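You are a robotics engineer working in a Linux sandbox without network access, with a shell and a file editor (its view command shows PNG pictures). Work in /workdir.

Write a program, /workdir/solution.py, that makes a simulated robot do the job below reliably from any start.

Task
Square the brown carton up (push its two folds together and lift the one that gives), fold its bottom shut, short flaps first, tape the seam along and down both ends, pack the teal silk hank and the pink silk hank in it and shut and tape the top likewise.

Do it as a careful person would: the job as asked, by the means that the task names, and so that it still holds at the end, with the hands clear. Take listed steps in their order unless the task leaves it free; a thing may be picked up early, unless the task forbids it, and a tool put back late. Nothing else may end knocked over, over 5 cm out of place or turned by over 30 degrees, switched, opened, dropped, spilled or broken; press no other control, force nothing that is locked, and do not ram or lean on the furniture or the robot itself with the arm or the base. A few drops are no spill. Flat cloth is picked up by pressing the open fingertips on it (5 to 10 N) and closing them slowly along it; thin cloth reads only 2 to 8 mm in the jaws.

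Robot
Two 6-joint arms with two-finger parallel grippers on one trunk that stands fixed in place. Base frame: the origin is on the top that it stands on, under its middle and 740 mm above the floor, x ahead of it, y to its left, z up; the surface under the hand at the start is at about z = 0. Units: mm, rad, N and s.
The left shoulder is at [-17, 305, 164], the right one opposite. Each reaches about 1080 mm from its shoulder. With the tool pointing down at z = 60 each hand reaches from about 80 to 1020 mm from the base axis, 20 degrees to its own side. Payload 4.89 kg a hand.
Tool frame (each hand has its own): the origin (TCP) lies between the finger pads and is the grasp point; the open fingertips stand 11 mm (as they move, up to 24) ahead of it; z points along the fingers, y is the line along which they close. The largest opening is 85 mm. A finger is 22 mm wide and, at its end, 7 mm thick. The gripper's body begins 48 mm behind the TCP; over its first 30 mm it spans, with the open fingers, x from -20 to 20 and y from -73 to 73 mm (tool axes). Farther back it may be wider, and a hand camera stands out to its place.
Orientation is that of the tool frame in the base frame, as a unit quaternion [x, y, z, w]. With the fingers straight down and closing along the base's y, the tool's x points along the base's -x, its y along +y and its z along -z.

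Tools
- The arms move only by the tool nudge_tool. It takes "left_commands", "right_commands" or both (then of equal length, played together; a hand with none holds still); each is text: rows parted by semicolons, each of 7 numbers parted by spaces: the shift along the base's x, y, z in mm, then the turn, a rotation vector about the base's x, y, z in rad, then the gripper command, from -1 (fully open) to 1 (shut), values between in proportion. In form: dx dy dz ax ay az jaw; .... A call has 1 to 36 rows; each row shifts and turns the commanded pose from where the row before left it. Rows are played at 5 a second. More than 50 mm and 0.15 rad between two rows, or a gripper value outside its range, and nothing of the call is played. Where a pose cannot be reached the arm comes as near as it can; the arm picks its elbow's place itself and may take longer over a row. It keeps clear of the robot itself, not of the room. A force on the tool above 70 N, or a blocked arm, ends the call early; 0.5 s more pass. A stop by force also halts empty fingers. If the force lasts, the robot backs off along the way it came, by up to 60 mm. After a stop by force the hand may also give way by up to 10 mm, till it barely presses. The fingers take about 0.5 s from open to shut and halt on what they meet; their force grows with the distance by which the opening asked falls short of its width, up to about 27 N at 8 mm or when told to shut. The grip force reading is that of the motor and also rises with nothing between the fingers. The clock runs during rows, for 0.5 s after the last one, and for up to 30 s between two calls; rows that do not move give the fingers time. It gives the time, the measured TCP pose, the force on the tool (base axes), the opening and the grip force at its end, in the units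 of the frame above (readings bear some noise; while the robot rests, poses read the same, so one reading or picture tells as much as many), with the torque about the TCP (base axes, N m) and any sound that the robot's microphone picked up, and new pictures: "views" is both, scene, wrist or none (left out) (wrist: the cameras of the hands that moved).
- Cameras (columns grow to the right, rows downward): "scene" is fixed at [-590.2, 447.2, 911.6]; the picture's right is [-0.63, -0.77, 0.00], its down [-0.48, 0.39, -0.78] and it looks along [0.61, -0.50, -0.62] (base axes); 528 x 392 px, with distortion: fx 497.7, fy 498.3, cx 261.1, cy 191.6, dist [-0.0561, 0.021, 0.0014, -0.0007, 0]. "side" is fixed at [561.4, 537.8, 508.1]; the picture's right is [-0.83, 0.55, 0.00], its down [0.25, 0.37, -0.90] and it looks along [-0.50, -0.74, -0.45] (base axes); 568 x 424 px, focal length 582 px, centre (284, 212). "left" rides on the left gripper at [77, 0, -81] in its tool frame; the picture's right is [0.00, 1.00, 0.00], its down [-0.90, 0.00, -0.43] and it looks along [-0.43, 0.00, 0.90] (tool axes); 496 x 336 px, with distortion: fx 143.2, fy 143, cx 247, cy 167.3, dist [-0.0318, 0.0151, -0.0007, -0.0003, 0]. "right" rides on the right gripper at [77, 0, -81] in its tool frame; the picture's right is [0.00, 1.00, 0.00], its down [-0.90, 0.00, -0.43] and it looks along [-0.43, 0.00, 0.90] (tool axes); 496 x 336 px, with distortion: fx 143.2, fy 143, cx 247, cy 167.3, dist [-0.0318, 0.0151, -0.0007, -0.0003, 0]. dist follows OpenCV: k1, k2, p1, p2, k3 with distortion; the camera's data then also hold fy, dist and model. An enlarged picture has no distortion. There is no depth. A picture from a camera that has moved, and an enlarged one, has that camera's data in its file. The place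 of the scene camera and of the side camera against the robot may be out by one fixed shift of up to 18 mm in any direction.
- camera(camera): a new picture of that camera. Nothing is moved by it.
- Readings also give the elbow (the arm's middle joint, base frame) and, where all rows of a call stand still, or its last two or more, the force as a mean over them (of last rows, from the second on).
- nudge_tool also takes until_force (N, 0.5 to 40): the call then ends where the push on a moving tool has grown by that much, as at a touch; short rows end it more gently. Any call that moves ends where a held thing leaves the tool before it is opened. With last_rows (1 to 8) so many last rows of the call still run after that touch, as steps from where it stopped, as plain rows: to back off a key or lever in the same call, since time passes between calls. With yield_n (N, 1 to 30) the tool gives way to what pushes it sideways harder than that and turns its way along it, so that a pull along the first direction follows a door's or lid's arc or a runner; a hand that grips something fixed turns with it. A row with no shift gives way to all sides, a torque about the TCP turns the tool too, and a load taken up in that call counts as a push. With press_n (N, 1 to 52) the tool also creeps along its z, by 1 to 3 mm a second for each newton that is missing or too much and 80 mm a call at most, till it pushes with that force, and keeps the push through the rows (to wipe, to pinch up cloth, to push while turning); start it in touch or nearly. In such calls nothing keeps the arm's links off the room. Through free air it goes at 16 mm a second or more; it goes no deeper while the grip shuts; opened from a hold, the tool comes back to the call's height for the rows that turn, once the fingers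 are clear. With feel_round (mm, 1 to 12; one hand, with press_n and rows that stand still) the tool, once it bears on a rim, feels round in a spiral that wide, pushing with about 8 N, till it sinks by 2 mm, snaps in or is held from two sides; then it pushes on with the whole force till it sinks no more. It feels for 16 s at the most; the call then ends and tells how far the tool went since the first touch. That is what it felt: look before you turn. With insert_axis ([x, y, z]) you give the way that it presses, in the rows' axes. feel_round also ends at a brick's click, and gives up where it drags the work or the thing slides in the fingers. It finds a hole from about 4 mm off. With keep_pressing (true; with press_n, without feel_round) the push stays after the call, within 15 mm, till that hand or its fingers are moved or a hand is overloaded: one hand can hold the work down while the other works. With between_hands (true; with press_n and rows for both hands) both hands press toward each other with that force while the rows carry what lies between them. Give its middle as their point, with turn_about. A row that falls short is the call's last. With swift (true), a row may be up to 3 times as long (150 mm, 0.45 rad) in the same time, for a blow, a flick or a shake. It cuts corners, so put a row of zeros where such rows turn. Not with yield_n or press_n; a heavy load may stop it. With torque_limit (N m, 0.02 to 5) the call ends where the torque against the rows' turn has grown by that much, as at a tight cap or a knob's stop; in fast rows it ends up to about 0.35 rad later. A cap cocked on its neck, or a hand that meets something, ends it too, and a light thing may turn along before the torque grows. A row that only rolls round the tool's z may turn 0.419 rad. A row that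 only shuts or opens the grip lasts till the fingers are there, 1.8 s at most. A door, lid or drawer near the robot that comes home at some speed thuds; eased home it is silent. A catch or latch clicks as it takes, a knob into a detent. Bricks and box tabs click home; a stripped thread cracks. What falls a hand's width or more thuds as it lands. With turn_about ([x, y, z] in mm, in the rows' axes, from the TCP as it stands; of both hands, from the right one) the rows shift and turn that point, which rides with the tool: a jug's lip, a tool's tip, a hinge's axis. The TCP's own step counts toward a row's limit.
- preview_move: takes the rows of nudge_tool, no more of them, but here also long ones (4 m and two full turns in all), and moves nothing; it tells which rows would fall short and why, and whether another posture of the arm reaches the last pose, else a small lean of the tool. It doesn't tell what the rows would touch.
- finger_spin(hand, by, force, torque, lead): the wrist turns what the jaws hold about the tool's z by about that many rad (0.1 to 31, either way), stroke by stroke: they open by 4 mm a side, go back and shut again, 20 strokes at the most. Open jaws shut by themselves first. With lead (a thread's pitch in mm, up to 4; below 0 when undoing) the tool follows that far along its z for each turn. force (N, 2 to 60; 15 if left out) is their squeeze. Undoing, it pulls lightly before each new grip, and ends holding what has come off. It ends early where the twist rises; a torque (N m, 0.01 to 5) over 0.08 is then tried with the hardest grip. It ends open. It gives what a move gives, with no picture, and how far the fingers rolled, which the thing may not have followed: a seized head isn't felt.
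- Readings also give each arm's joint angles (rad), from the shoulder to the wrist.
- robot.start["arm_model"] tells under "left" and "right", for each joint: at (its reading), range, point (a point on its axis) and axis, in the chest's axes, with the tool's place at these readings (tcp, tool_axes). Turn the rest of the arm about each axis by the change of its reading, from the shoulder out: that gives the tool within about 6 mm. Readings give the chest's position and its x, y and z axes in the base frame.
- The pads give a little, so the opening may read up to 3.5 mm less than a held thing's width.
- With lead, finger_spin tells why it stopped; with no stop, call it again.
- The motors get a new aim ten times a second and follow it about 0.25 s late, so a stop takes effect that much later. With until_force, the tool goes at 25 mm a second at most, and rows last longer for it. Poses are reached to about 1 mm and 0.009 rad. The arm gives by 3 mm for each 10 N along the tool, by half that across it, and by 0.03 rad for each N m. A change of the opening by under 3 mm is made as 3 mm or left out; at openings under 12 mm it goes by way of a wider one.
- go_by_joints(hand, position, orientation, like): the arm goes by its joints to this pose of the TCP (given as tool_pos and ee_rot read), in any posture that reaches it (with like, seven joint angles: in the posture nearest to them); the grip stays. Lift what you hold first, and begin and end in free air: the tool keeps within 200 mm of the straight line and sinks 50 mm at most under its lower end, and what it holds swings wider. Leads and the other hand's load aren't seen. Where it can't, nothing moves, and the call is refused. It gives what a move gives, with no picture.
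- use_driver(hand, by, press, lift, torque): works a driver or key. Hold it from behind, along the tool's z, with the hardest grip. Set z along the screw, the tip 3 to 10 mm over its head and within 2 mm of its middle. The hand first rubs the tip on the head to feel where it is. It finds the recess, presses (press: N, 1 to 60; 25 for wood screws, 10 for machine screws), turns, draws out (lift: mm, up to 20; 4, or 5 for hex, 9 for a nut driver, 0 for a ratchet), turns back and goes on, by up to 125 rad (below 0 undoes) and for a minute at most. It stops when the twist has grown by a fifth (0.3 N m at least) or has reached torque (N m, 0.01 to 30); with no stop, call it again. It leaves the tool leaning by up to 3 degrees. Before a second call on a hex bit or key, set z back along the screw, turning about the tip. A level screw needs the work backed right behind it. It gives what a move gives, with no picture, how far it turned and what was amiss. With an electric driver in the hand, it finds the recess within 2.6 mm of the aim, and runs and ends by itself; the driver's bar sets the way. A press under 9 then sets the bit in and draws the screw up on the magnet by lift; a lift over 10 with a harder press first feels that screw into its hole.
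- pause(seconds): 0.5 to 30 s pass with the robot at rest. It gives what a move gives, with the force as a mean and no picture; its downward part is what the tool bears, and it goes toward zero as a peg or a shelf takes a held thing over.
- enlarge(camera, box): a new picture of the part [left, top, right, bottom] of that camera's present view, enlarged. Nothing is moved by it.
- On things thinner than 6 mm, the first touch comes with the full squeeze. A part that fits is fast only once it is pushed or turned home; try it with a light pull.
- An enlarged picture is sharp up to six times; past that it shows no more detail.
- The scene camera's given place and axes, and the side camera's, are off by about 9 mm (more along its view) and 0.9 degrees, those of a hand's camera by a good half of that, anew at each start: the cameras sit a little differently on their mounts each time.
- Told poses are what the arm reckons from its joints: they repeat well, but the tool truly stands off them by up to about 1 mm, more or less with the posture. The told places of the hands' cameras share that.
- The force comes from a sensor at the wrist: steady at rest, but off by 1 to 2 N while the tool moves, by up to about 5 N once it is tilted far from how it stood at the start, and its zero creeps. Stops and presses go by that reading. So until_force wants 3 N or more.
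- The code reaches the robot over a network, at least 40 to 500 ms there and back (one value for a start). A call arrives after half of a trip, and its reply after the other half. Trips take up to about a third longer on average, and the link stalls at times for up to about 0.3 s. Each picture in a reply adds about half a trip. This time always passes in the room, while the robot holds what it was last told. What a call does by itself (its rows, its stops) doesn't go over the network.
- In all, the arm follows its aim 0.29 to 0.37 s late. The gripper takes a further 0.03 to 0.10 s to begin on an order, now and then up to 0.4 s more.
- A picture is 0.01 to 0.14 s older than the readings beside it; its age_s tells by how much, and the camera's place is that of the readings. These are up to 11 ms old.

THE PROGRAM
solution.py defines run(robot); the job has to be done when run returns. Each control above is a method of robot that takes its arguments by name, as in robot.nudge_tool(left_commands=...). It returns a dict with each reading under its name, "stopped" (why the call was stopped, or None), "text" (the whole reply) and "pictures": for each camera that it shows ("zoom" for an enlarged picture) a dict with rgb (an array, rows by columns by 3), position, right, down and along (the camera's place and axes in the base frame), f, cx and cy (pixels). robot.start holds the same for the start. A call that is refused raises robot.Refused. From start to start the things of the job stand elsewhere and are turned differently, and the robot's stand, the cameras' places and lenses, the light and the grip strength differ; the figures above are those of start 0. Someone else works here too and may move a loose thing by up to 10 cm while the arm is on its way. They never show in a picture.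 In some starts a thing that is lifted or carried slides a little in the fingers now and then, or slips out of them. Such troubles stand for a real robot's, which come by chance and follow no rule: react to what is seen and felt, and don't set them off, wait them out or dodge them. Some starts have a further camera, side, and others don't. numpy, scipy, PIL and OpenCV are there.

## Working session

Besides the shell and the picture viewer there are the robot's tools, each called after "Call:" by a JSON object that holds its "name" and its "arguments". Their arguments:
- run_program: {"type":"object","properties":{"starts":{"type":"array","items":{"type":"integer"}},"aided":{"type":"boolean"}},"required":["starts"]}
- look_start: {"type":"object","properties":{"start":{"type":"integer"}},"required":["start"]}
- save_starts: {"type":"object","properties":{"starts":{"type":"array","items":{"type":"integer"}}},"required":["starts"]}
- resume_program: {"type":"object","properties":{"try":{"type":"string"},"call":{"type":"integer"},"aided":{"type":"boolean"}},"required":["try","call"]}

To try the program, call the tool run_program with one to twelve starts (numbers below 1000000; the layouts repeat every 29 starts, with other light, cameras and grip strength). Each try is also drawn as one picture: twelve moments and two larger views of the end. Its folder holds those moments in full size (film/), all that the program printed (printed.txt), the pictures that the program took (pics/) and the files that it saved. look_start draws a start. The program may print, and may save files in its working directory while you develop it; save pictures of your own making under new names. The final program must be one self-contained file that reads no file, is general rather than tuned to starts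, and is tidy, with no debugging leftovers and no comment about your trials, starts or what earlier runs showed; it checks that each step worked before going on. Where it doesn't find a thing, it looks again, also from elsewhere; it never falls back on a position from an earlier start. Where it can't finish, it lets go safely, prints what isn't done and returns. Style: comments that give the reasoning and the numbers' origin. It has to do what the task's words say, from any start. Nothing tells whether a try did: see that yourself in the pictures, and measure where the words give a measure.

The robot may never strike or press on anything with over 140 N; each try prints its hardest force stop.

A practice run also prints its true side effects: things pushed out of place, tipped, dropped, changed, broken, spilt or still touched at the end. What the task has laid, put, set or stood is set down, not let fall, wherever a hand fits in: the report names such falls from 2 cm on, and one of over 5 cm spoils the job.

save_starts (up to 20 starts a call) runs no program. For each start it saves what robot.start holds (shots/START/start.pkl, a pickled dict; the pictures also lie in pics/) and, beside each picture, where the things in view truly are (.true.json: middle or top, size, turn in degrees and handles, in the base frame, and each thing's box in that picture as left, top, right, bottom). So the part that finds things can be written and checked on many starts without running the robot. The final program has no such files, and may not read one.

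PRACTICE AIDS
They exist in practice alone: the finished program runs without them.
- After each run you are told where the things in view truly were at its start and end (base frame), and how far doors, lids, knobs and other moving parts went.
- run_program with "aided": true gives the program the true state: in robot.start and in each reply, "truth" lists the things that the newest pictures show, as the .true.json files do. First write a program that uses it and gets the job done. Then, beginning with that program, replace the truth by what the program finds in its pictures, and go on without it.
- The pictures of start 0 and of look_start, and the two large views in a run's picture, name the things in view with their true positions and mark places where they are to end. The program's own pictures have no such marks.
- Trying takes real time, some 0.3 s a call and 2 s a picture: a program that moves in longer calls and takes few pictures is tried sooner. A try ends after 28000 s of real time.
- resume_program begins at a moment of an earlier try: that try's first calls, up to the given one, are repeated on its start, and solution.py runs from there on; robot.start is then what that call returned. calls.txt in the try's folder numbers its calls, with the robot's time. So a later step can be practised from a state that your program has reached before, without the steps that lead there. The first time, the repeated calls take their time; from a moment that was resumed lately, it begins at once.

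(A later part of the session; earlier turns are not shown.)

```bash
cd /workdir/src && cat p4_cell.py
```

```text
# ----------------------------------------------------------------------------------------------
# Looking and getting about
# ----------------------------------------------------------------------------------------------

HIGH = 330  # the TCP crosses the table at this height, with the fingertips 40 over the leaflet
REST = {"left": Pose(vec(370, 290, 380), frame(-Z, -X), 85), "right": Pose(vec(500, -380, 380), frame(-Z, -X), 85)}
ASIDE = Pose(vec(400, 560, 460), frame(-Z, -X), 85)  # the left hand, when the right one needs the whole table


def other(hand):
    return HANDS[hand == "left"]


def along(places, count=6):
    """Places spaced out along a way."""
    return [a.toward(b, k) for a, b in zip(places, places[1:]) for k in np.linspace(0, 1, count + 1)]


class Workplace:
    """Knows where the things are, looks for them and brings the hands to them."""

    def __init__(self, robot):
        self.robot = robot
        self.arms = Arms(robot)
        self.mounts = {hand: np.zeros(6) for hand in HANDS}
        self.gains = {hand: np.ones(3) for hand in HANDS}
        self.things = {}
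        self.home = {}  # where each thing lay when a hand first went for it
        self.fallen = set()  # things that slipped out of a hand and have not been laid down since
        self.board = []  # the board under the hanks, which has the carton's colour
        self.just_seen = None  # the thing that was measured last, as long as no hand has gone to it
        self.missed_at = None  # where a look from close by last failed to find its thing

    def at(self, name):
        return self.things[name].place

    def clutter(self, *names):
        return [part for name in names for part in parts_of(self.things[name])]

    def expect(self, name, place=None, model=None):
        thing = self.things[name]
        self.things[name] = Thing(place or thing.place, *((model, model.own) if model else thing[1:]))

    # ---- Getting about

    def over(self, left=None, right=None, height=HIGH):
        """Brings hands to poses by way of the given height."""
        arms = self.arms
        goals = {hand: pose for hand, pose in zip(HANDS, (left, right)) if pose}
        risen, above = ({hand: poses[hand].at_height(max(height, poses[hand].p[2])) for hand in goals}
                        for poses in (arms.told, goals))
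        arms.queue(**risen, step=40)
        for hand in goals:
            way = [arms.by_joints(hand, risen[hand], above[hand], k) for k in np.linspace(0.2, 0.8, 5)]
            if min(room(hand, pose) for pose in way) < 0:
                above[hand] = [REST[hand].open(goals[hand].w), above[hand]]
        arms.travel(**above)
        if any(pose.p[2] < height for pose in goals.values()):
            arms.move(**goals, rest=1)

    def obstacles(self, hand):
        return np.vstack([FIXTURES, self.arms.rods(other(hand))])

    def roomiest(self, hand, choices, poses, clutter=(), enough=35):
        """The first of the choices whose poses leave the arm enough room (mm), else the one with most.
        The clutter (convex parts) is light and gives way: 8 mm to it are enough, and it may be brushed."""
        obstacles, solids = self.obstacles(hand), faces_of(clutter)
        most, best = 0, None
        for choice in choices:
            least = enough
            for pose in poses(choice):
                least = min(least, room(hand, pose, obstacles) if pose else 0)
                if least > most:
                    gap = solid_gap(arm_rods(hand, inverse(hand, pose), pose.w)[4:], solids)
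                    least = min(least, enough - 8 + gap)
                if least <= most:
                    break
            else:
                most, best = least, choice
            if most == enough:
                break
        if best is None:
            raise Trouble(f"the {hand} hand has no room to work")
        return best

    def vantage(self, hand, target, eye, obstacles):
        """A roomy pose from which the camera sees the target, as near to eye as may be."""
        now, best = inverse(hand, self.arms.told[hand]), (-np.inf, REST[hand])
        for shift in [0 * X] + [size * heading(yaw)[0] for size in (70, 140, 220, 300) for yaw in range(0, 360, 45)]:
            sight = unit(target - eye - shift)
            for side in range(0, 360, 30):
                R = frame(sight, heading(side)[0])
                pose = Pose(eye + shift - R @ CAMERA_AT, R, 85)
                q = inverse(hand, pose)
                if q is None or pose.p[2] < HIGH - 30:
                    continue
                score = -norm(shift) / 4 - (0 if now is None else 4 * abs(q - now).max())
                if score > best[0]:
                    line = np.r_[target, eye + shift + 150 * sight, 0][None]
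                    clear = rod_gap(line, np.vstack([obstacles, arm_rods(hand, q, 85)[:5]]))
                    score += 3 * min(0, room(hand, pose, obstacles) - 45) + min(0, clear - 60)
                    best = max(best, (score, pose), key=lambda entry: entry[0])
        return best[1]

    def go_and_see(self, hand, target, eye):
        rods = arm_rods(other(hand), inverse(other(hand), REST[other(hand)]), 85)
        self.over(**{**REST, hand: self.vantage(hand, target, eye, np.vstack([FIXTURES, rods]))})

    # ---- Looking

    def view(self, hand, target=None, radius=0):
        """A hand camera's whole picture, or the enlarged part that shows so much round a target."""
        pose = self.arms.pose(hand)
        if target is None:
            picture = self.robot.camera(camera=hand)["pictures"][hand]
        else:
            whole = self.robot.start["pictures"][hand]
            size = vec(*whole["rgb"].shape[1::-1])
            x, y, z = (target - pose.p - pose.R @ CAMERA_AT) @ pose.R @ CAMERA_AXES
            scale = whole["f"] / max(z, 20)
            half = size * min(scale * radius / size[1], 0.5)
            middle = np.clip(size / 2 + scale * vec(x, y), half, size - half)
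            box = [int(v) for v in (*(middle - half), *(middle + half))]
            picture = self.robot.enlarge(camera=hand, box=box)["pictures"]["zoom"]
        view = View(picture, hand, pose)
        view.correct(self.mounts[hand])
        view.gains = self.gains[hand]
        view.hidden = hidden_by(view, np.vstack([self.arms.rods(hand) for hand in HANDS]))
        return view

    def view_of(self, name, hand):
        corners = np.vstack(parts_of(self.things[name]))
        middle = (corners.min(0) + corners.max(0)) / 2
        return self.view(hand, middle, np.linalg.norm(corners - middle, axis=1).max() + 60)

    def sweep(self):
        """Views of the whole table, from six poses a hand that differ in place, roll and lean."""
        views = []
        for spot, side, lean in (((420, -380, 380), 180, 20), ((380, -330, 450), 150, -30),
                                 ((350, -420, 370), 90, 0), ((330, -350, 420), 40, -10),
                                 ((330, -330, 400), -105, -10), ((380, -400, 360), 180, -10)):
            side = heading(side)[0]
            right = Pose(vec(*spot), leaning(-side, lean, side), 85)
            self.over(Pose(MIRROR @ right.p - 170 * Y, MIRROR @ right.R @ MIRROR, 85), right, 360)
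            views += [self.view(hand) for hand in HANDS]
        return views

    def two_views(self, name, veer=0):
        """One view from nearly straight above, which shows the whole plan, and a slanting one for the heights."""
        c, top = self.at(name).c, top_of(self.things[name])
        if name == "leaflet":  # where it is parked, only its right end has table behind it
            c = vec(c[0], min(c[1], 200), 0)
        target, height = c + top / 2 * Z, max(430, top + 230)
        eyes = [c + turn(Z, veer) @ eye for eye in (vec(-20, 60, height), vec(-100, -280, 430))]
        if c[0] > 330 and abs(c[1]) < 180:  # in easy reach of both arms
            left = self.vantage("left", target, eyes[0], FIXTURES)
            rods = arm_rods("left", inverse("left", left), 85)
            self.over(left, self.vantage("right", target, eyes[1], np.vstack([FIXTURES, rods])))
            return [self.view_of(name, hand) for hand in HANDS]
        hand, views = HANDS[int(c[1] < -330)], []
        for eye in (c + height * Z, c + turn(Z, veer) @ unit(vec(330, 0, 0) - c) * 250 + 430 * Z):
            self.go_and_see(hand, target, eye)
            views.append(self.view_of(name, hand))
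        return views

    def find(self, name, views, models, anywhere=True):
        """The thing as the views show it, in the shape that fits best, or None."""
        lookalikes, carton = [], self.things.get("carton")
        if name == "carton":
            lookalikes, carton = self.board + self.clutter("leaflet", "gun"), None
        sights = [Sight(view, models[0].colour, lookalikes, carton) for view in views]
        fit, model = max(((locate(sights, model, self.at(name), anywhere), model) for model in models),
                         key=lambda entry: entry[0].merit)
        if fit.merit[0]:
            return Thing(Place(level(fit.numbers), fit.numbers[2]), model, fit.numbers[3:])
        return None

    def look(self, name, *models):
        """Measures a thing that may have any of these shapes. If it is not where it should be, it
        is looked for from another side, and then all over the table."""
        if self.just_seen == name and self.things[name].model in models:
            return self.things[name]
        views = self.two_views(name)
        thing = self.find(name, views, models) or self.find(name, views + self.two_views(name, -60), models)
        if not thing or not thing.place.near(self.at(name), 70, 181):
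            thing = thing or self.find(name, self.sweep(), models)
            if not thing:
                self.fallen.add(name)  # so that it is searched for in any posture
                raise Trouble(f"the {name} is nowhere to be seen")
            self.things[name] = thing
            thing = self.find(name, self.two_views(name), models) or thing
        self.things[name], self.just_seen = thing, name
        return thing

    def search(self, name, *models):
        """Measures a thing that has fallen. It may have bounced far or lie behind the carton, so
        it is viewed from four sides: first with all that is round it, and then closely."""
        self.just_seen = None
        for radius in (420, 220):
            c = np.clip(self.at(name).c, (150, -650, 0), (620, 300, 0))
            hand, views = HANDS[int(c[1] < -200)], []
            for side in range(45, 405, 90):
                self.go_and_see(hand, self.at(name).c + 60 * Z, c + 140 * heading(side)[0] + 480 * Z)
                views.append(self.view(hand, self.at(name).c + 60 * Z, radius))
            thing = self.find(name, views, models) or self.find(name, views + self.sweep(), models)
            if not thing:
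                raise Trouble(f"the {name} is nowhere to be seen")
            self.things[name] = thing
        return thing

    def confirm(self, name, cameras, slack):
        """Makes sure that nobody has moved a thing since it was measured. A view from so near can
        mislead, so it is overruled once a look from above has contradicted it."""
        place, model, own = self.things[name]
        thing = self.find(name, [self.view_of(name, hand) for hand in cameras], [model._replace(own=own)], False)
        overruled = self.missed_at and self.missed_at.near(place, 5, 3)
        if not overruled and not (thing and thing.place.near(place, slack, 6)):
            self.missed_at = place
            raise Trouble(f"the {name} has moved")

    # ---- Going for a thing

    def approach(self, name, left, right, height, cameras=HANDS, slack=15):
        self.just_seen = None
        self.over(left, right, height)
        self.confirm(name, cameras, slack)
        self.home.setdefault(name, self.at(name))

    def reach_for(self, name, hand, pose, slack=0):
        """Feels its way to within slack of a grip, and shuts the fingers."""
        arms = self.arms
        if not arms.move(**{hand: pose}, step=5, until_force=13) and arms.told[hand].p[2] > pose.p[2] + slack:
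            raise Trouble(f"the fingers met something on their way to the {name}")
        arms.move(**{hand: arms.told[hand].open(0)}, rest=2)

    def press_down(self, hand, pose, more):
        """Lowers the fingertips until they touch, about at pose, and then by more (2 to 3 N a mm).
        Returns the height that keeps this push."""
        arms = self.arms
        arms.move(**{hand: pose.by(9 * Z)}, step=20)
        if arms.move(**{hand: pose.by(-12 * Z)}, step=2, until_force=5):
            raise Trouble("the fingers met nothing")
        arms.move(**{hand: pose.at_height(arms.told[hand].p[2] - more)}, rest=1)
        return arms.told[hand].p[2]
```

```bash
cd /workdir/src && sed -n 1,400p p5_job.py
```

```text
# ----------------------------------------------------------------------------------------------
# The job
# ----------------------------------------------------------------------------------------------

# Where the work is done. These follow from the arms' reach: only in the middle of the table can
# the hands face each other, and the leaflet has to make way for that.
LEAFLET_PARK = Place(vec(620, 325, 0), -90)
SQUARING = Place(vec(430, -122, 0), -72)  # turned so that neither wrist stretches out as the carton is stood up
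BENCH = Place(vec(460, 5, 0), 0)  # leaves the gun 30 mm to the wall behind the table
GUN_READY = Place(vec(520, -450, 0), -70)  # its handle points to where the right hand can take it from above
LEANS = (0, 12, -12, 24, -24, 35, -35)  # tried in this order, where an upright hand has no room


def pairs(poses):
    """A list of (left, right) as the two hands' waypoints."""
    return [list(way) for way in zip(*poses)]


def leaflet_grip(place, w):
    """The fingers astride the sheet's right edge, low enough not to tip it as it slides."""
    e, t = place.axes
    up = sin(31.5) * t + cos(31.5) * Z
    return Pose(place.c - 97 * t + 3 * Z + 130 * up + 200 * e, frame(-e * sin(58) - up * cos(58), up), w)


def clamp(middle, across, half, roll=0, lean=30):
    """Both hands' fingertips on opposite walls; across points from the left hand to the right.
    The fingers are spread, so that the carton follows a roll; 4 mm a side make 10 N."""
    poses = []
    for inward in (across, -across):
        R = turn(-across, roll) @ leaning(inward, lean, -inward)
        poses.append(Pose(middle - half * inward - R @ vec(-11, 0, 16), R, 70))
    return poses


def on_flap(hinge, inward, angle, lean, face=1, radius=55, w=30):
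    """Fingertips on the outer (face 1) or inner (-1) side of a flap that is folded in by angle."""
    flap = sin(angle) * inward + cos(angle) * Z
    normal = face * (sin(angle) * Z - cos(angle) * inward)
    R = leaning(inward, lean, -inward)
    tip = R[:, 2] * tip_length(w)
    depth = tip @ normal - 11 * abs(R[:, 0] @ normal)
    return Pose(hinge + flap * (radius - tip @ flap) + normal * (BOARD / 2 - depth), R, w)


def gun_grip(place, grip, w):
    """The hand on a gun that lies on its side with the roll's hub up."""
    axes = turn(Z, place.yaw)
    return Pose(place.c + 29 * Z + axes @ (grip[:3] - ROLL), axes @ leaning(X, grip[3], X), w)


def handle_grip(middle, axes, w, quarter, back, skew, lean, side):
    """The hand on the handle of a gun that lies anyhow, so many quarter turns round from the usual grip."""
    return Pose(middle + axes @ (level(GUN_GRIP) - ROLL - back * X),
                axes @ turn(X, 90 * quarter + skew) @ leaning(X, lean, side * X), w)


# For each of those quarters, the pitch and roll nearest to hub up at which the hand stays off the table.
# Rolled by less than 70 degrees the gun settles on its plate; at 90 it stands on its rim, to be taken again.
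LAYINGS = {0: [(0, 0)], 1: [(0, -30)], -1: [(0, 30)], 2: [(15, -60), (25, -60), (0, -90)]}


def laying(grip, high, yaw, pitch, roll):
    """The hand as the gun in this grip touches the table, drawn back from there, and high over it."""
    axes = gun_axes(yaw, pitch, roll)
    lowest = (np.vstack([*GUN_PARTS, PLATE, NOSE]) @ axes[2]).min()
    pose = handle_grip(-lowest * Z, axes, 55, *grip[:2], 0, *grip[3:])  # the pads have squared a skew grip up
    pose = pose.by(level(GUN_READY.c + vec(-57, 40, 0) - pose.p))
    return pose, pose.by(-70 * pose.R[:, 2] + 10 * Z), pose.at_height(high)


def gun_swings_free(pose, grip, solids):
    """Whether the gun, held in this grip, is clear of the wall, the post, the arm and the solids."""
    hold, q = handle_grip(0 * X, np.eye(3), 0, *grip), inverse("right", pose)
    roll, nose = (pose.p + pose.R @ hold.R.T @ (spot - hold.p) for spot in (0 * X, -ROLL))
    rods = np.array([np.r_[roll, roll, 62], np.r_[roll, nose, 30]])
    return q is not None and min(wall_gap(rods), solid_gap(rods, solids),
                                 rod_gap(rods, np.vstack([FIXTURES, arm_rods("right", q, 0)[:5]]))) > 10


def partner(hank):
    return next(name for name in HANKS if name != hank)


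def hank_grip(place, z, side, pitch, roll, w):
    """The fingers astride a hank's middle, only 11 mm past it, so that they fit beside another."""
    e = side * place.axes[0]
    R = turn(e, roll) @ leaning(e, pitch, e)
    return Pose(place.c + z * Z - 10 * R[:, 2], R, w)


class Job(Workplace):
    """Each step looks at its thing first. It returns True if nothing is left to do; otherwise it
    does what comes next and is called again, so that nothing counts as done before it was seen."""

    def __init__(self, robot):
        super().__init__(robot)
        self.jammed = False  # whether the long flaps last ran against a short one
        self.tipped = False  # whether the carton was seen standing on its end
        self.strip_laid = False  # whether tape was laid that has not been looked at yet

    def survey(self):
        views = self.sweep()
        self.mounts = camera_mounts(views)
        self.gains = {hand: colour_gains([view for view in views if view.hand == hand]) for hand in HANDS}
        for view in views:
            view.gains = self.gains[view.hand]
        models = {name: HANKS[name][0] for name in HANKS} | {"leaflet": LEAFLET, "gun": GUN, "carton": FLAT}
        for name, model in models.items():
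            # Of a model's two alike headings, the one that faces the robot is taken.
            self.things[name] = Thing(Place(BENCH.c, -90), model, model.own)
            self.things[name] = self.find(name, views, [model]) or self.look(name, model)
        teal, pink = map(self.at, HANKS)
        self.board = [block((-110, 110), (-95, 95), (0, 30)) @ turn(Z, teal.yaw).T + (teal.c + pink.c) / 2]
        return True

    # ---- Making room, and putting things back

    def slide_leaflet(self, goal):
        arms, place = self.arms, self.look("leaflet", LEAFLET).place
        if place.near(goal, 18, 5):
            return True
        grip, end = leaflet_grip(place, 60), leaflet_grip(goal, 60)
        watching = self.vantage("left", (place.c + 2 * grip.p) / 3, vec(270, 200, 450), FIXTURES)
        self.approach("leaflet", watching, grip.by(-60 * grip.R[:, 2]), HIGH, ["left"])
        arms.move(right=grip, step=10)
        self.confirm("leaflet", ["left"], 20)  # the sheet is too thin to be felt in the jaws
        arms.move(right=grip.open(0), rest=3)
        lane = Place(vec(570, min(place.c[1], goal.c[1]) + 60, 0), -90)  # from here on it runs along the wall
        way = [goal] if place.near(goal, 150, 45) else [lane, goal]
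        self.expect("leaflet", goal)
        arms.move(right=[leaflet_grip(spot, 0) for spot in way], step=25)
        arms.move(right=end, rest=2)
        arms.move(right=end.by(-70 * end.R[:, 2]))
        return False

    def drag_gun(self, goal, slack):
        """Slides the gun along the table with two fingertips on its roll: its handle may point where
        no arm can follow, and what slides cannot fall."""
        arms, place = self.arms, self.look("gun", GUN).place
        if place.near(goal, slack, slack / 2):
            return True

        def fingers(spot, rise, side, lean):
            side = heading(spot.yaw + side)[0]
            R = leaning(side, lean, side)
            return Pose(spot.c - R @ vec(0, 0, tip_length(70)), R, 70).at_height(54 + rise + tip_drop(R, 70))

        # It is turned on the half of the way that is farther from the arm's foot.
        fetching = norm(goal.c - FOOT) > norm(place.c - FOOT)
        way = [place, Place((place.c + goal.c) / 2, place.yaw if fetching else goal.yaw), goal]
        stations = [(place, 150)] + [(spot, 0) for spot in along(way)]
        style = self.roomiest("right", [(side, lean) for lean in LEANS for side in range(0, 360, 15)],
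                              lambda style: [fingers(*station, *style) for station in stations])
        self.approach("gun", REST["left"], fingers(place, 60, *style), 200, ["right"])
        z = self.press_down("right", fingers(place, 0, *style), 5)
        self.expect("gun", goal)
        arms.move(right=[fingers(spot, 0, *style).at_height(z) for spot in way[1:]], step=15, swing=0.08)
        arms.move(right=fingers(goal, 120, *style))
        return False

    def shelf(self):
        """The spot for the finished carton with most room to the leaflet's place, the board and
        the right arm's shoulder, which sweeps 215 mm round its foot."""
        leaflet, half = self.home["leaflet"], vec(HALF_LENGTH, HALF_WIDTH, 0)

        def gap(spot):
            t = leaflet.axes[1]
            return min((leaflet.c - spot) @ t - 98 - half @ abs(t), self.board[0][:, 1].min() - spot[1] - HALF_WIDTH,
                       norm(level(spot - half - FOOT)) - 215 + 30)

        return max((vec(x, y, 0) for x in range(200, 270, 10) for y in range(-190, -90, 10)), key=gap)

    def slide_carton_aside(self):
        arms, place, goal = self.arms, self.look("carton", TOP.shut).place, self.shelf()
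        if norm(place.c - goal) < 15:
            return True
        R = frame(-Z, -place.axes[0])
        way = [Pose(c + (TOP.top + tip_drop(R, 64)) * Z, R, 64) for c in (place.c, vec(place.c[0], goal[1], 0), goal)]
        self.approach("carton", way[0].by(60 * Z), REST["right"], 200, ["left"])
        z = self.press_down("left", way[0], 5)
        self.expect("carton", Place(goal, place.yaw))
        arms.move([pose.at_height(z) for pose in way[1:]], step=15)
        arms.move(way[-1].by(100 * Z))
        return False

    # ---- Squaring the carton up

    def open_carton(self):
        place, shape, _ = self.look("carton", FLAT, TUBE, BOTTOM.open)
        if shape is FLAT and not place.near(SQUARING, 90, 181):
            self.pull_carton_out(place)
        elif shape is FLAT and not place.near(SQUARING, 12, 3.5):
            self.align_carton(place)
        elif shape is FLAT:
            self.square(place)
        elif shape is TUBE:
            self.stand_up(place)
        else:
            return self.centre_carton()
        return False

    @staticmethod
    def on_flat_carton(place, z_left, z_right):
        """Fingertips near both ends of the flat carton, the left ones leaning clear of the post."""
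        e, t = place.axes
        return (Pose(place.c - 60 * e + 45 * t + z_left * Z, turn(t, -2) @ leaning(-t, 20, -t), 70),
                Pose(place.c + 190 * e + z_right * Z, frame(-Z, -t), 40))

    def pull_carton_out(self, place):
        """One hand slides the flat carton to where the second can get at it."""
        def fingers(spot, z):
            return self.on_flat_carton(spot, z, z)[0]

        self.approach("carton", fingers(place, 90), REST["right"], HIGH, ["left"])
        z = self.press_down("left", fingers(place, 31), 5)
        goal = Place(SQUARING.c + vec(20, -38, 0), SQUARING.yaw)  # the far end trails, so aim beyond
        lane = Place(vec(380, (place.c[1] - 175) / 2, 0), place.yaw)  # first straight out, past the board
        self.expect("carton", goal)
        self.arms.move([fingers(spot, z) for spot in (lane, goal)], step=15)
        self.arms.move(fingers(goal, 150))

    def align_carton(self, place):
        self.approach("carton", *self.on_flat_carton(place, 60, 60), 150)
        heights = [self.press_down(hand, pose, 4) for hand, pose in zip(HANDS, self.on_flat_carton(place, 31, 35))]
        self.expect("carton", SQUARING)
        way = along([place, SQUARING], 12)
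        self.arms.move(*pairs(self.on_flat_carton(spot, *heights) for spot in way), step=12, rest=1)
        self.arms.move(*self.on_flat_carton(SQUARING, 150, 150))

    def square(self, place):
        """The left fingertips stop one fold while the right ones push the other, which gives upward."""
        arms, e = self.arms, place.axes[0]
        fold, hinge = place.c - 106 * e + BOARD * Z, place.c + 106 * e + BOARD * Z

        def backstop(angle, squeeze):
            R = leaning(e, np.clip(angle - 50, 0, 44), -e)  # leans back as the wall rises toward it
            tip, z = R @ vec(-11, 0, 21), tip_drop(R, 40) + 0.5
            inset = ((z + tip[2] - BOARD) * cos(angle) - BOARD) / sin(angle) if angle > 60 else -BOARD
            return Pose(fold + e * (inset + squeeze) - tip, R, 40).at_height(z)

        def lifter(angle, squeeze, rise=0):
            R = leaning(e, np.interp(angle, [2, 90, 120], [0, 25, 55]), e)
            edge = hinge + 142 * (cos(angle) * e + sin(angle) * Z) + BOARD * (e + Z)
            return Pose(edge - squeeze * unit(edge - fold) - R @ vec(-11, 0, 10) + rise * Z, R, 40)

        ready = [backstop(2, -11), lifter(2, -19).at_height(23.1)]
        self.approach("carton", *[pose.by(40 * Z) for pose in ready], 150, slack=8)
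        arms.move(*[[pose.by(10 * Z), pose] for pose in ready], step=10)
        # 8 mm a side make about 20 N, enough for the pads to carry the fold up by friction.
        arms.move(backstop(2, 8), lifter(2, 8), step=3)
        arms.move(right=[lifter(angle, 8) for angle in (3, 4, 5, 6, 8, 10)], step=3)
        squeezes = [(angle, np.interp(angle, [10, 20, 30], [8, 0, -1])) for angle in range(15, 106, 5)]
        arms.move(*pairs((backstop(*s), lifter(*s)) for s in squeezes), step=14)
        # The creases spring back, so the right hand bends them on to about 140 degrees.
        arms.move(right=lifter(110, 0, -1))
        arms.move([arms.told["left"].by(-30 * e), arms.told["left"].by(-110 * e + 40 * Z)])
        arms.move(right=[lifter(angle, 0, -1) for angle in range(115, 131, 5)], step=14)
        arms.move(right=[lifter(angle, 0, -1) for angle in range(131, 145)], until_force=5)
        arms.move(right=[lifter(angle, -2, 2) for angle in range(130, 65, -5)], step=14)
        arms.move(right=arms.told["right"].by(20 * (e + Z)))
        self.expect("carton", Place(place.c + 12 * e, place.yaw), TUBE)

    def stand_up(self, place):
        """Rolls the opened carton by a quarter turn, onto the edges of its top flaps."""
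        arms, e = self.arms, place.axes[0]
        self.approach("carton", *clamp(place.c + 135 * Z, e, HALF_LENGTH + 45), 230)
        arms.move(*clamp(place.c + 75 * Z, e, HALF_LENGTH + 25, -45))
        arms.move(*clamp(place.c + 75 * Z, e, HALF_LENGTH - 4, -45), step=5, rest=2)
        arms.queue(*clamp(place.c + 130 * Z, e, HALF_LENGTH - 4, -45), step=20)
        c, e = SQUARING.c, SQUARING.axes[0]
        arms.queue(*pairs(clamp(c + 165 * Z, e, HALF_LENGTH - 4, roll) for roll in range(-45, 46, 5)), step=20)
        self.expect("carton", SQUARING, BOTTOM.open)
        arms.move(*clamp(c + 130 * Z, e, HALF_LENGTH - 4, 45), step=20)
        arms.move(*clamp(c + 120.5 * Z, e, HALF_LENGTH - 4, 45), step=3, rest=1)
        arms.move(*clamp(c + 120.5 * Z, e, HALF_LENGTH + 6, 45), step=3)
        arms.move(*clamp(c + 120.5 * Z, e, HALF_LENGTH + 40, 45))
        arms.travel(*clamp(c + 250 * Z, e, HALF_LENGTH + 50, lean=12))

    def centre_carton(self):
        """Lifts the standing carton onto the bench by the two walls that face the hands, unless it is there."""
        arms, (place, shape, _) = self.arms, self.things["carton"]
        if place.near(BENCH, 12, 4):
            return True
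        z = HALF_LENGTH if shape is ON_END else (BOTTOM if shape in BOTTOM else TOP).top - 47
        side, half = (0, HALF_LENGTH) if place.yaw < -40 else (-90, HALF_WIDTH)
        lean, wide = (40, 75) if shape in (TOP.open, TOP.short_in) else (12, 20)  # to get under splayed flaps
        nearer = np.clip(place.c[0] - BENCH.c[0], 0, 70) * (z < 100)  # a low hand would touch the leaflet's foot

        def held(k, rise, gap, lean=lean):
            spot = place.toward(BENCH, k)
            middle = spot.c - nearer * spot.axes[0] + (z + rise) * Z
            return clamp(middle, heading(spot.yaw + side)[0], half + gap, lean=lean)

        self.approach("carton", *held(0, 130, wide + 10), z + 170)
        arms.move(*held(0, 0, 20))
        arms.move(*held(0, 0, -4), step=5, rest=2)
        self.expect("carton", BENCH)
        arms.move(*pairs([held(k, 8, -4) for k in np.linspace(0, 1, 13)] + [held(1, 0, -4)]), step=20, rest=2)
        arms.move(*held(1, 0, 8), step=3)
        arms.move(*pairs([held(1, 60, wide - 10), held(1, 160, wide, lean - 8)]))
        return False

    # ---- Flaps

    def fold_flaps(self, end):
        """Folds the short flaps in and then the long ones, which stay half open until they are taped."""
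        place, shape, own = self.look("carton", *end[1:])
        if not self.centre_carton():
            return False
        if shape in (end.long_in, end.shut) and min(own[1:3]) > 30:
            return True
        if shape is end.open or self.jammed:
            self.fold_short_flaps(place, end)
        else:
            self.fold_long_flaps(place, end, min(own[1:3]))
        return False

    def fold_short_flaps(self, place, end):
        e = place.axes[0]

        def on(angle):
            lean = np.interp(angle, [-15, 30, 120, 160], [8, 20, 20, 4])
            return [on_flap(place.c - 112 * inward + (end.top - 6) * Z, inward, angle, lean) for inward in (e, -e)]

        self.approach("carton", *[pose.by(50 * Z) for pose in on(-15)], end.top + 120)
        self.expect("carton", model=end.short_in)
        self.jammed = False
        # Bent to 160 degrees they spring back to 88, just under the long flaps' hinges.
        self.arms.move(*pairs(on(angle) for angle in range(-15, 161, 5)), rest=2)
        self.arms.move(*pairs(on(angle) for angle in range(150, 59, -10)))

    def fold_long_flaps(self, place, end, now):
        arms, t = self.arms, place.axes[1]

        def on(angle, away=0, rise=0):
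            return [on_flap(place.c - (77 + away) * inward + (end.top - 2 + rise) * Z, inward, angle, 28)
                    for inward in (-t, t)]

        self.approach("carton", *on(now - 8, 30, 50), end.top + 120)
        arms.move(*pairs([on(now - 8, 30)] + [on(angle) for angle in np.linspace(now - 8, max(now - 8, -5), 6)]))
        if not arms.move(*pairs(on(angle) for angle in np.linspace(max(now, 0), max(now, 0) + 30, 7)), until_force=22):
            self.jammed = True
            raise Trouble("a short flap is in the way of the long ones")
        self.expect("carton", model=end.long_in)
        arms.move(*pairs(on(angle) for angle in np.linspace(max(now, 0) + 35, 95, 13)), rest=1)
        arms.move(*pairs(on(angle) for angle in range(85, 24, -10)))

    def spread_long_flaps(self, place):
        """Makes room for the hand, which is wider than the carton: bent out to 70 degrees they stay at 33."""
        t = place.axes[1]

        def on(angle):
            return [on_flap(place.c - 77 * inward + (TOP.top - 2) * Z, inward, angle, 15, -1, 60) for inward in (-t, t)]

        self.approach("carton", *[pose.by(50 * Z) for pose in on(10)], 230)
        self.expect("carton", model=TOP.open)
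        self.arms.move(*on(10), step=15)
        self.arms.move(*pairs(on(angle) for angle in range(5, -71, -5)), rest=1, until_force=15)
        # Straight away, the way that the flaps' edges spring back; on the arc these catch under the fingertips.
        left, right = map(self.arms.told.get, HANDS)
        self.arms.move(left.by(60 * Z - 45 * t), right.by(60 * Z + 45 * t), step=15)

    # ---- Turning the carton over

    def turn_over(self):
        # With its bottom up and its bottom down the carton has the same outline; it is the
        # quarter turn between them that tells which it is.
        place, shape, own = self.look("carton", ON_END, *((UPRIGHT, TOP.open) if self.tipped else (BOTTOM.shut,)))
        self.tipped |= shape is ON_END
        if not self.centre_carton():
            return False
        if shape is BOTTOM.shut:
            self.tip_over(place, BOTTOM.top - BALANCE, HALF_LENGTH, ON_END)
        elif shape is ON_END:
            self.tip_over(place, HALF_LENGTH, BALANCE, UPRIGHT)
        elif max(own[1:3]) > -22:
            self.spread_long_flaps(place)
        else:
            return True
        return False

    def tip_over(self, place, before, after, shape):
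        """A quarter turn about the centre of mass, whose height goes from before to after. Rolling from
        40 to -50 degrees, the wrists begin 30 mm off the leaflet and end 12 mm higher than the hanks."""
        arms = self.arms

        def held(k, rise, gap):
            spot = place.toward(BENCH, k)
            middle = spot.c + (rise + before * cos(90 * k) + after * sin(90 * k)) * Z
            return clamp(middle, -spot.axes[1], HALF_WIDTH + gap, 40 - 90 * k)

        self.approach("carton", *held(0, 40, 40), 280)
        arms.move(*held(0, 0, 12))
        arms.move(*held(0, 0, -4), step=4, rest=2)
        self.expect("carton", BENCH, shape)
        arms.queue(*pairs(held(k, 8, -4) for k in np.linspace(0, 1, 19)), step=20)
        arms.move(*held(1, 0, -4), step=3, rest=1)
```

```bash
cd /workdir/src && sed -n 401,700p p5_job.py; cat dev.py; ./mk
```

```text
        arms.move(*held(1, 0, 6), step=3)
        arms.move(*held(1, 20, 40))

    # ---- Taping

    def seal(self, end):
        """Shuts and tapes one end. A strip that came out short or was broken off gets a whole one over it."""
        if "gun" in self.fallen:
            return self.pick_gun_up(end)
        if self.strip_laid:
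            shut = min(self.look("carton", *end[1:]).own[1:3]) > 58  # loose long flaps stand at 46 degrees
            taped, self.strip_laid = shut and self.is_taped(end), False
            if taped:
                return True
        if self.drag_gun(GUN_READY, 30) and self.fold_flaps(end):
            self.tape(end)
        return False

    def tape(self, end):
        arms, top = self.arms, end.top
        c, (e, t) = self.at("carton").c, self.at("carton").axes
        grip = GUN_GRIP

        def across_seam(rise, w=64):
            R = leaning(e, 30, -e)
            return Pose(c - 20 * e + (top + rise) * Z - R @ vec(11, 0, tip_length(64)), R, w)

        def beside_seam(rise, w=80):
            R = leaning(-t, 25, t)
            return Pose(c + 64 * t + (top + rise) * Z - R @ vec(11, 0, tip_length(80)), R, w)

        def roller(s, z, tilt):
            """The roller's middle s along the seam from the carton's middle and z over it, and the gun
            tilted back from upright. Its radius is 12.5, so it meets the end walls at 126.5."""
            nose, back = e * sin(tilt) - Z * cos(tilt), Z * sin(tilt) + e * cos(tilt)
            axes = np.column_stack([nose, back, np.cross(nose, back)])
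            return Pose(c - s * e + (top + z) * Z + axes @ grip[:3], axes @ leaning(X, grip[3], X), 0)

        def rolling(*spots):
            return [roller(*spot) for spot in spots]

        def onto_wall(s, z, tilt, push):
            """Puts the roller against an end wall, and returns the s at which it pushes as hard as it should."""
            give = 1.65 * cos(tilt) ** 2 + 0.45 * sin(tilt) ** 2  # mm a newton, across and along the nose
            outward, free = np.sign(s), arms.force("right")
            for _ in range(3):
                arms.move(right=roller(s, z, tilt), step=11, rest=1)
                felt = outward * (free - arms.force("right")) @ e
                print('   wall', s, round(felt, 1))
                s -= outward * give * np.clip(push - felt, -4, 5)
                if felt > 2.5:
                    break
            return s

        # The left hand holds both long flaps down with 15 N, which also keeps the carton from sliding.
        lying = gun_grip(self.at("gun"), grip, 50)
        self.approach("gun", across_seam(70), lying.by(70 * Z), top + 120, ["right"], 8)
        arms.move([across_seam(50), across_seam(-10)], step=8, rest=1)
        self.reach_for("gun", "right", lying)
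        with self.carrying("right", "gun", 12, lying):
            arms.queue(right=[lying.by(45 * Z).open(0), roller(-150, 130 - top, 5).by(-120 * t)], **FAST)
            arms.move(right=roller(-138, -57, 5), **FAST)
            grip = grip_on_gun(self.view("right"))
            # The tape takes under 4 N, and 8 N across the nose pry the gun loose. The heights over the
            # flaps press with 7 to 10 N. The roller hops round the corners.
            arms.queue(right=roller(onto_wall(-117, -57, 5, 5.5), -4, 5), step=7)
            arms.queue(right=rolling((-124, 4, 5), (-120, 18, 5), (-104, 18, 5), (-102, 9, 5)), rest=1)
            arms.queue(right=roller(-30, 9, 5), step=19)
            # Now the roller keeps the flaps down, and the left hand gets out of its way.
            arms.queue([across_seam(0, 85), across_seam(45, 85)], **FAST)
            arms.queue([across_seam(60, 85).by(100 * t), beside_seam(30).by(30 * t)], between=arms.by_joints, **FAST)
            arms.move([beside_seam(8), beside_seam(-2), beside_seam(-10)], step=40)
            self.expect("carton", model=end.shut)
            self.strip_laid = True
            grip = grip_on_gun(self.view("right"))
            arms.queue(right=rolling((10, 8.5, 20), (50, 6.5, 40), (95, 4.5, 54), (112, 4.5, 54)), step=20, swing=0.145)
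            arms.move(right=rolling((134, 5, 54), (134, -11, 54)), step=12)
            s = onto_wall(121, -11, 54, 7)
            arms.queue(right=rolling((s, -11, 54), (s, -57, 54)), step=7)
            # Righting the gun brings its blade onto the tape.
            arms.queue(right=roller(s + 1.5, -57, 36), swing=0.07, rest=1)
            lying = gun_grip(GUN_READY, grip, 0)
            arms.queue(right=rolling((136, -57, 36), (136, 30, 25)), **FAST)
            arms.queue(right=[roller(60, 40, 20).by(-100 * t), lying.by(60 * Z)], **FAST)
            arms.queue(right=lying.by(18 * Z))
            arms.move(right=lying, step=6, rest=1)
        self.expect("gun", GUN_READY)
        arms.move(right=lying.open(45), rest=2)
        arms.move(beside_seam(100, 85).by(30 * t), lying.open(45).by(120 * Z))

    def is_taped(self, end):
        """Whether orange tape covers the seam from end to end and 40 mm down both end walls."""
        c, (e, t) = self.at("carton").c + end.top * Z, self.at("carton").axes
        # Each camera looks back at an end wall; the far one keeps its housing 20 mm off the room's wall.
        outs = (-200, min(160, TABLE_MAX[0] - 125 - c[0]))
        self.over(*[Pose(c + out * e + 70 * Z, frame(-Z, out * e), 85) for out in outs], end.top + 100)
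        share = []
        for hand, outward in zip(HANDS, (-e, e)):
            edge = c + HALF_LENGTH * outward
            view = self.view(hand, edge - 20 * outward, 130)
            share += [taped_share(view, edge - 6 * outward, c, t), taped_share(view, edge - 10 * Z, edge - 40 * Z, t)]
        print('   taped', share)
        return min(share) > 0.9

    # ---- Packing

    def pack(self):
        """Lays the hanks side by side across the carton's middle, where the short flaps will clear them."""
        box = self.look("carton", TOP.open).place
        if not self.centre_carton():
            return False
        for name in sorted(HANKS, key=lambda name: name not in self.fallen):
            hank = self.search(name, *HANKS[name]) if name in self.fallen else self.look(name, HANKS[name][0])
            if hank.own[0] > 48:  # it lies on something, and may hide the other hank
                return self.lay_hank(name)
        for name in sorted(HANKS, key=lambda name: min(norm(self.at(name).c - box.c), HALF_LENGTH)):
            if name in self.fallen or not self.at(name).near(self.slot(name), 12, 8):
                return self.lay_hank(name)
        return True

    def slot(self, name):
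        """Where a hank belongs: in the carton's far half, unless the other one is there."""
        box, yaw = self.at("carton"), self.at(name).yaw
        beyond, aside = box.axes @ (self.at(partner(name)).c - box.c)
        offset = -29 if 0 < beyond < HALF_LENGTH and abs(aside) < HALF_WIDTH else 29
        return Place(box.c + offset * box.axes[0], yaw + wrap(box.yaw + 90 - yaw, 180))

    def lay_hank(self, name):
        arms, box, goal = self.arms, self.at("carton"), self.slot(name)
        place, _, (z, _, _) = self.things[name]
        hemmed_in = norm(place.c - self.at(partner(name)).c) < 75 or norm(place.c - box.c) < 100
        w = 60 if hemmed_in else 72
        styles = [(side, pitch, roll) for roll in LEANS for pitch in (10, 18, 3) for side in (1, -1)]
        style = self.roomiest("left", styles,
                              lambda style: [hank_grip(place, z + rise, *style, w) for rise in (0, 50, 100, 210)],
                              hollow(self.things["carton"]) + self.clutter("leaflet"))
        side = self.roomiest("left", (1, -1),
                             lambda side: [hank_grip(goal, height, side, style[1], 0, 48) for height in (27, 240)])
        self.approach(name, hank_grip(place, z + 80, *style, w), REST["right"], 250, ["left"], 6)
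        lying = hank_grip(place, z, *style, w)
        self.reach_for(name, "left", lying, 15)
        with self.carrying("left", name, 20, lying):
            arms.queue(hank_grip(place, 215, *style, 0), **FAST)  # 25 mm over the flaps
            arms.queue(hank_grip(goal, 215, side, style[1], 0, 0), rest=1, between=arms.by_joints, **FAST)
            arms.move(hank_grip(goal, 110, side, style[1], 0, 0))
            arms.move(hank_grip(goal, 28, side, style[1], 0, 0), step=5, until_force=15)
        self.fallen.discard(name)
        self.expect(name, goal, HANKS[name][0])
        arms.move(arms.told["left"].open(55).by(2 * unit(goal.c - box.c)), rest=2)
        arms.move(arms.told["left"].at_height(250), step=20)
        return False

    # ---- When something goes wrong

    @contextmanager
    def carrying(self, hand, name, least_opening, source):
        """Watches that the thing stays in the fingers. On other trouble it is taken back to its source."""
        arms = self.arms
        arms.least_opening[hand] = least_opening
        try:
            arms.check_loads()
            yield
        except Dropped:
            self.fallen.add(name)
            self.expect(name, Place(level(arms.told[hand].p), self.at(name).yaw))
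            raise
        except Trouble:
            self.over(**{hand: source.by(30 * Z).open(0)}, height=420)
            arms.move(**{hand: source.open(0)}, step=5, until_force=8)
            arms.move(**{hand: arms.told[hand].open(source.w)}, rest=2)
            raise
        finally:
            arms.least_opening.pop(hand, None)

    def pick_gun_up(self, end):
        """Takes the fallen gun by its handle and lays it down in the open, hub up or nearer to it."""
        arms, carton = self.arms, self.look("carton", *end[1:])
        place, _, (height, pitch, roll) = self.search("gun", FALLEN_GUN)
        middle, axes = place.c + height * Z, gun_axes(place.yaw, pitch, roll)
        in_the_open = place.c[1] < carton.place.c[1] - HALF_WIDTH - 190  # its handle can swing round
        self.over(left=ASIDE)
        high, grip, way = self.plan_pick_up(middle, axes, (250,) if in_the_open else top_of(carton) + vec(170, 90))
        print('   style', high, grip, way)
        taken, (laid, clear, above) = handle_grip(middle, axes, 50, *grip), laying(grip, high, *way)
        self.over(right=taken.by(-60 * taken.R[:, 2]), height=max(high, HIGH))
        self.reach_for("gun", "right", taken)
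        with self.carrying("right", "gun", 12, taken):
            arms.queue(right=taken.at_height(high).open(0))
            arms.queue(right=above.open(0), between=arms.by_joints, **FAST)
            arms.move(right=laid.open(0).by(30 * Z), step=20)
            arms.move(right=laid.open(0), step=5, until_force=15)
        self.expect("gun", Place(level(laid.p) + 110 * heading(way[0])[0], way[0]), GUN)
        if abs(way[2]) < 45:
            self.fallen.discard("gun")
        arms.move(right=arms.told["right"].open(laid.w), rest=2)
        arms.move(right=clear, step=8)
        return False

    def plan_pick_up(self, middle, axes, heights):
        """A height to carry the gun at, a grip and a way to lay it down that all have room."""
        clutter = self.clutter("carton", "leaflet", *HANKS)
        solids = faces_of(clutter)

        def way_for(high, grip):
            lifted = handle_grip(middle, axes, 0, *grip).at_height(high)

            def poses(way):
                yield from laying(grip, high, *way)
                for k in np.linspace(0.1, 0.9, 9):
                    pose = self.arms.by_joints("right", lifted, laying(grip, high, *way)[2], k)
                    yield gun_swings_free(pose, grip, solids) and pose

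            yaws = sorted(range(-180, 180, 20), key=abs)
            ways = [(GUN_READY.yaw + yaw, *tilt) for tilt in LAYINGS[grip[0]] for yaw in yaws]
            with suppress(Trouble):
                return self.roomiest("right", ways, poses, clutter, 20)

        def taking(choice):
            high, pose = choice[0], handle_grip(middle, axes, 50, *choice[1])
            ready = pose.by(-60 * pose.R[:, 2])
            yield pose.R[2, 2] < -0.5 and pose  # a flatter hand needs a wrist that is folded back on the arm
            yield from (ready, ready.at_height(max(high, HIGH)))
            yield way_for(*choice) and pose.at_height(high)

        grips = list(product(LAYINGS, (0, 30, 60), (0, 18, -18), (38, 20, 0, 48, -20, -38), (1, -1)))
        gun = [middle + part @ axes.T for part in (GUN_PARTS[0], PLATE, NOSE)]
        choice = self.roomiest("right", product(heights, grips), taking, clutter + gun, 20)
        return (*choice, way_for(*choice))

    def back_off(self):
        """Draws both hands back along their fingers and up, clear of whatever they touch."""
        arms = self.arms
        self.just_seen, arms.rows = None, []
        arms.adopt(HANDS)
        for hand in HANDS:
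            pose = arms.told[hand]
            with suppress(Trouble):
                arms.move(**{hand: pose.by(30 * unit(Z - pose.R[:, 2]))}, step=10)

    def complete(self, step, *arguments):
        """Repeats a step until it finds its work done; gives up on the sixth trouble."""
        troubles = 0
        for _ in range(24):
            try:
                if step(*arguments):
                    return
            except (Trouble, self.robot.Refused) as trouble:
                self.back_off()
                troubles += 1
                if troubles == 6:
                    raise Trouble(trouble) from None
        raise Trouble("it would not come right")

    def attempt(self, *steps):
        """Does the steps in their order, up to one that fails, and tells whether all are done."""
        for number, (what, *step) in enumerate(steps):
            try:
                self.complete(*step)
            except Trouble as trouble:
                print(f"Could not {what}: {trouble}. Not done:", ", ".join(entry[0] for entry in steps[number:]))
                return False
        return True


def run(robot):
    job = Job(robot)
    packed = job.attempt(("find the things", job.survey),
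                         ("move the leaflet aside", job.slide_leaflet, LEAFLET_PARK),
                         ("square the carton up", job.open_carton),
                         ("fold the bottom shut", job.fold_flaps, BOTTOM),
                         ("tape the bottom", job.seal, BOTTOM),
                         ("turn the carton over", job.turn_over),
                         ("pack the hanks", job.pack),
                         ("fold the top shut", job.fold_flaps, TOP),
                         ("tape the top", job.seal, TOP))
    if "gun" in job.home:
        job.attempt(("put the gun back", job.drag_gun, job.home["gun"], 16))
    if packed:
        job.attempt(("move the carton aside", job.slide_carton_aside),
                    ("put the leaflet back", job.slide_leaflet, job.home["leaflet"]))
    elif "leaflet" in job.home:
        print("Not done: put the leaflet back, as the unfinished carton is in its way.")
    with suppress(Trouble):
        job.over(**REST)


# ================= DEV ONLY =================
import json as _json, pickle as _pickle, traceback as _tb, sys as _sys
from PIL import Image as _Image
np.set_printoptions(suppress=True, precision=1, linewidth=200)
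DRY=False; STATE=None; STOP=99; LOG=[]
def log(*a): LOG.append(' '.join(map(str,a)))
import builtins as _b
def say(*a): log(*a); print(*a)
def print(*a): (log if str(a[0]).strip().startswith(('vivid','wall','taped')) else _b.print)(*a)
def caller():
    return '/'.join('%s:%d'%(f.name,f.lineno) for f in _tb.extract_stack() if f.name in vars(Job) and f.name!='complete')[-40:]
class Spy:
    def __init__(s,r):
        s._r=r; s.start=dict(r.start); s.Refused=r.Refused; s.n=0; s.T={}; s.read={}; s.calls=0; s.tag=''; s.fresh={}; s.note(r.start)
        s.start['pictures']={h:{'rgb':np.zeros((336,496,3)),'f':143} for h in HANDS}|(s.start.get('pictures') or {})
    def note(s,o):
        if o.get('truth'): s.fresh={t['name']:t for t in o['truth']}; s.T.update(s.fresh)
        if 'left_tool_pos' in o: s.read={k:v for k,v in o.items() if k.startswith(('left_','right_')) or k=='t'}
    def __getattr__(s,name):
        f=getattr(s._r,name)
        def g(**k):
            o=f(**k); s.note(o); s.calls+=1
            if name in('camera','enlarge') and not DRY:
                p=list(o['pictures'].values())[0]; nm='v%03d_%s_%s'%(s.calls,k['camera'][0],s.tag)
                _Image.fromarray(p['rgb']).save(nm+'.png',compress_level=1)
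                _json.dump({a:b for a,b in p.items() if a!='rgb'}|{'truth':o.get('truth'),'read':s.read,'hand':k['camera'],'call':s.calls},open(nm+'.json','w'),default=lambda o:o.tolist())
            if name=='nudge_tool':
                ex=[l[:110] for l in o['text'].split('\n') if not l.startswith(('t:','left_','right_','chest','stopped','hardest','stops so','left joints','right joints'))]
                stop=(o['stopped'] or '')[11:75].replace('the held thing left the tool; the command','LEFT')
                log('#%d %.1f'%(s.calls,o['t']),caller(),*['%s%s w%.0f'%(h[0],np.array(o[h+'_wrist_force']),o[h+'_gripper_width']) for h in HANDS if h+'_commands' in k],stop,*ex)
                ex=[l for l in ex if re.sub('heard: |rip|snap|, ','',l)]
                if ex or stop and 'as was asked' not in o['stopped'] and 'LEFT' not in stop: print('    >>#%d'%s.calls,caller(),stop,ex)
            return o
        return g
def flaps(T=None):
    return ' '.join('%s=%d'%(''.join(w[0] for w in n[13:].split()).replace('f','F',n.startswith('brown carton front')),round(t['now'])) for n,t in sorted((T or SPY.T).items()) if 'now' in t and abs(t['now'])>1.5 and abs(t['now']-90)>1.5 and n[13:] not in('back wall','right wall'))
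def snap(name,centre,radius,cam='scene'):
    if DRY: return
    SPY.tag='scene'; c=SPY.camera(camera=cam)['pictures'][cam]; d=np.asarray(centre,float)-c['position']; z=d@c['along']
    u=c['cx']+c['f']*(d@c['right'])/z; v=c['cy']+c['f']*(d@c['down'])/z; r=c['f']*radius/z; H,W=c['rgb'].shape[:2]
    SPY.tag=name; SPY.enlarge(camera=cam,box=[int(b) for b in(max(0,u-r*1.3),max(0,v-r),min(W,u+r*1.3),min(H,v+r))])
_play=Arms.play
_NAMES='foot sh up el fo w0 w1 w2 cam k f k f'.split()
def leafgap(r):
    if 'leaflet' not in JOB[0].things: return 99
    p=JOB[0].at('leaflet')
    e,t=p.axes; up=sin(31.5)*t+cos(31.5)*Z; P,rad=rod_points(r); q=abs((P-(p.c-94*t+155*up))@np.column_stack([up,e,np.cross(up,e)]))-vec(155,210,4)
    return (np.linalg.norm(np.maximum(q,0),axis=1)-rad).min()
JOB=[None]
def _checked(s,**k):
    rows=s.rows
    worst={}; cur=dict(s.told)
    for i,row in enumerate(rows):
        cur.update(row)
        if i%2 and i<len(rows)-1: continue
        Rd={}
        for h in HANDS:
            q=inverse(h,cur[h])
            if q is None: worst[h+'ik']=(-1,cur[h].p); continue
            r=Rd[h]=arm_rods(h,q,cur[h].w)
            if h not in row: continue
            for key,v in(('wall',(742-r[:,[0,3]].max(1)-r[:,6]).min()-5),('ward',(725-r[:,[1,4]].max(1)-r[:,6]).min()),('self',min(rod_gap(r[5:],r[:3]),rod_gap(r[7:],r[4:5]))),('post',rod_gap(r[2:],FIXTURES)),('leaf',99 if 'slide_leaflet' in str(_tb.extract_stack()) else leafgap(r)),('sing',np.degrees(q[4])),('table',(r[1:9][:,[2,5]].min(1)-r[1:9,6]).min())):
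                if v<10 and v<worst.get(h+key,(99,))[0]: worst[h+key]=(round(v),cur[h].p.round())
        if len(Rd)==2:
            g=rod_gap(Rd['left'][2:],Rd['right'][2:])
            if g<10 and g<worst.get('arms',(99,))[0]:
                worst['arms']=(round(g),min((rod_gap(Rd['left'][a:a+1],Rd['right'][b:b+1]),_NAMES[a],_NAMES[b]) for a in range(2,13) for b in range(2,13))[1:],i)
    if worst: print('    !!',[f.name for f in _tb.extract_stack()[-5:-2]],worst)
    return _play(s,**k)
_run=run
def main(robot): _run(robot)
def run(robot):
    global SPY,DRY
    DRY=type(robot).__name__=='Fake'
    if DRY: Arms.play=_checked
    SPY=Spy(robot)
    try: main(SPY); say('END %d %.0fs'%(SPY.calls,SPY.read['t']),flaps())
    except Exception as e: say('EXC',repr(e)[:200],[(f.name,f.lineno) for f in _tb.extract_tb(e.__traceback__)][3:],[f.line[:130] for f in _tb.extract_tb(e.__traceback__) if f.name not in('move','play','travel','rows','_checked')][-1])
    finally:
        if not DRY: _pickle.dump((SPY.read,SPY.T),open('last.pkl','wb')); _pickle.dump(FINDS,open('finds.pkl','wb'))
        open('log.txt','w').write('\n'.join(LOG)+'\n')
        print((' '*150+'\n')*22)
```

```bash
cd /workdir; ls runs | tail -12; d=$(ls -d runs/080*1008*); ls $d; cat $d/printed.txt; cut -c1-150 $d/calls.txt | sed -n 18,90p
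```

```text
079_start233
079_start236
080_start1001
080_start1002
080_start1003
080_start1004
080_start1005
080_start1006
080_start1007
080_start1008
080_start1009
080_start1010
calls.txt
film
film.png
pics
printed.txt
solution.py
Could not square the carton up: an arm fell short of its aim. Not done: square the carton up, fold the bottom shut, tape the bottom, turn the carton over, pack the hanks, fold the top shut, tape the top
Not done: put the leaflet back, as the unfinished carton is in its way.
18 24.2 s camera
19 24.4 s camera
20 44.3 s nudge_tool
21 44.3 s enlarge
22 47.6 s nudge_tool
23 47.7 s enlarge
24 53.2 s nudge_tool
25 55.6 s nudge_tool
26 55.6 s enlarge
27 57.8 s nudge_tool
28 57.8 s enlarge
29 59.9 s nudge_tool
30 65.2 s nudge_tool
31 67.2 s nudge_tool
32 68.5 s nudge_tool
33 74.2 s nudge_tool
34 74.2 s enlarge
35 77.8 s nudge_tool
36 78.9 s nudge_tool
37 79.0 s enlarge
38 86.0 s nudge_tool
39 86.1 s enlarge
40 88.6 s nudge_tool
41 89.7 s nudge_tool
42 89.8 s enlarge
43 96.6 s nudge_tool
44 98.0 s nudge_tool
45 99.3 s nudge_tool
46 105.5 s nudge_tool
47 105.6 s enlarge
48 108.1 s nudge_tool
49 109.3 s nudge_tool
50 109.3 s enlarge
51 116.7 s nudge_tool
52 118.1 s nudge_tool
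53 119.4 s nudge_tool
54 125.6 s nudge_tool
55 125.6 s enlarge
56 128.1 s nudge_tool
57 129.3 s nudge_tool
58 129.3 s enlarge
59 136.5 s nudge_tool
60 137.9 s nudge_tool
61 139.2 s nudge_tool
62 144.6 s nudge_tool
63 144.6 s enlarge
64 147.1 s nudge_tool
65 147.2 s enlarge
66 153.5 s nudge_tool
67 154.9 s nudge_tool
68 156.2 s nudge_tool
69 161.7 s nudge_tool
70 161.8 s enlarge
71 164.3 s nudge_tool
72 164.3 s enlarge
73 170.6 s nudge_tool
74 172.0 s nudge_tool
75 173.3 s nudge_tool
76 177.0 s nudge_tool
77 177.1 s enlarge
78 180.2 s nudge_tool
79 180.2 s enlarge
80 183.4 s nudge_tool
81 184.8 s nudge_tool
82 186.1 s nudge_tool
83 191.7 s nudge_tool
```

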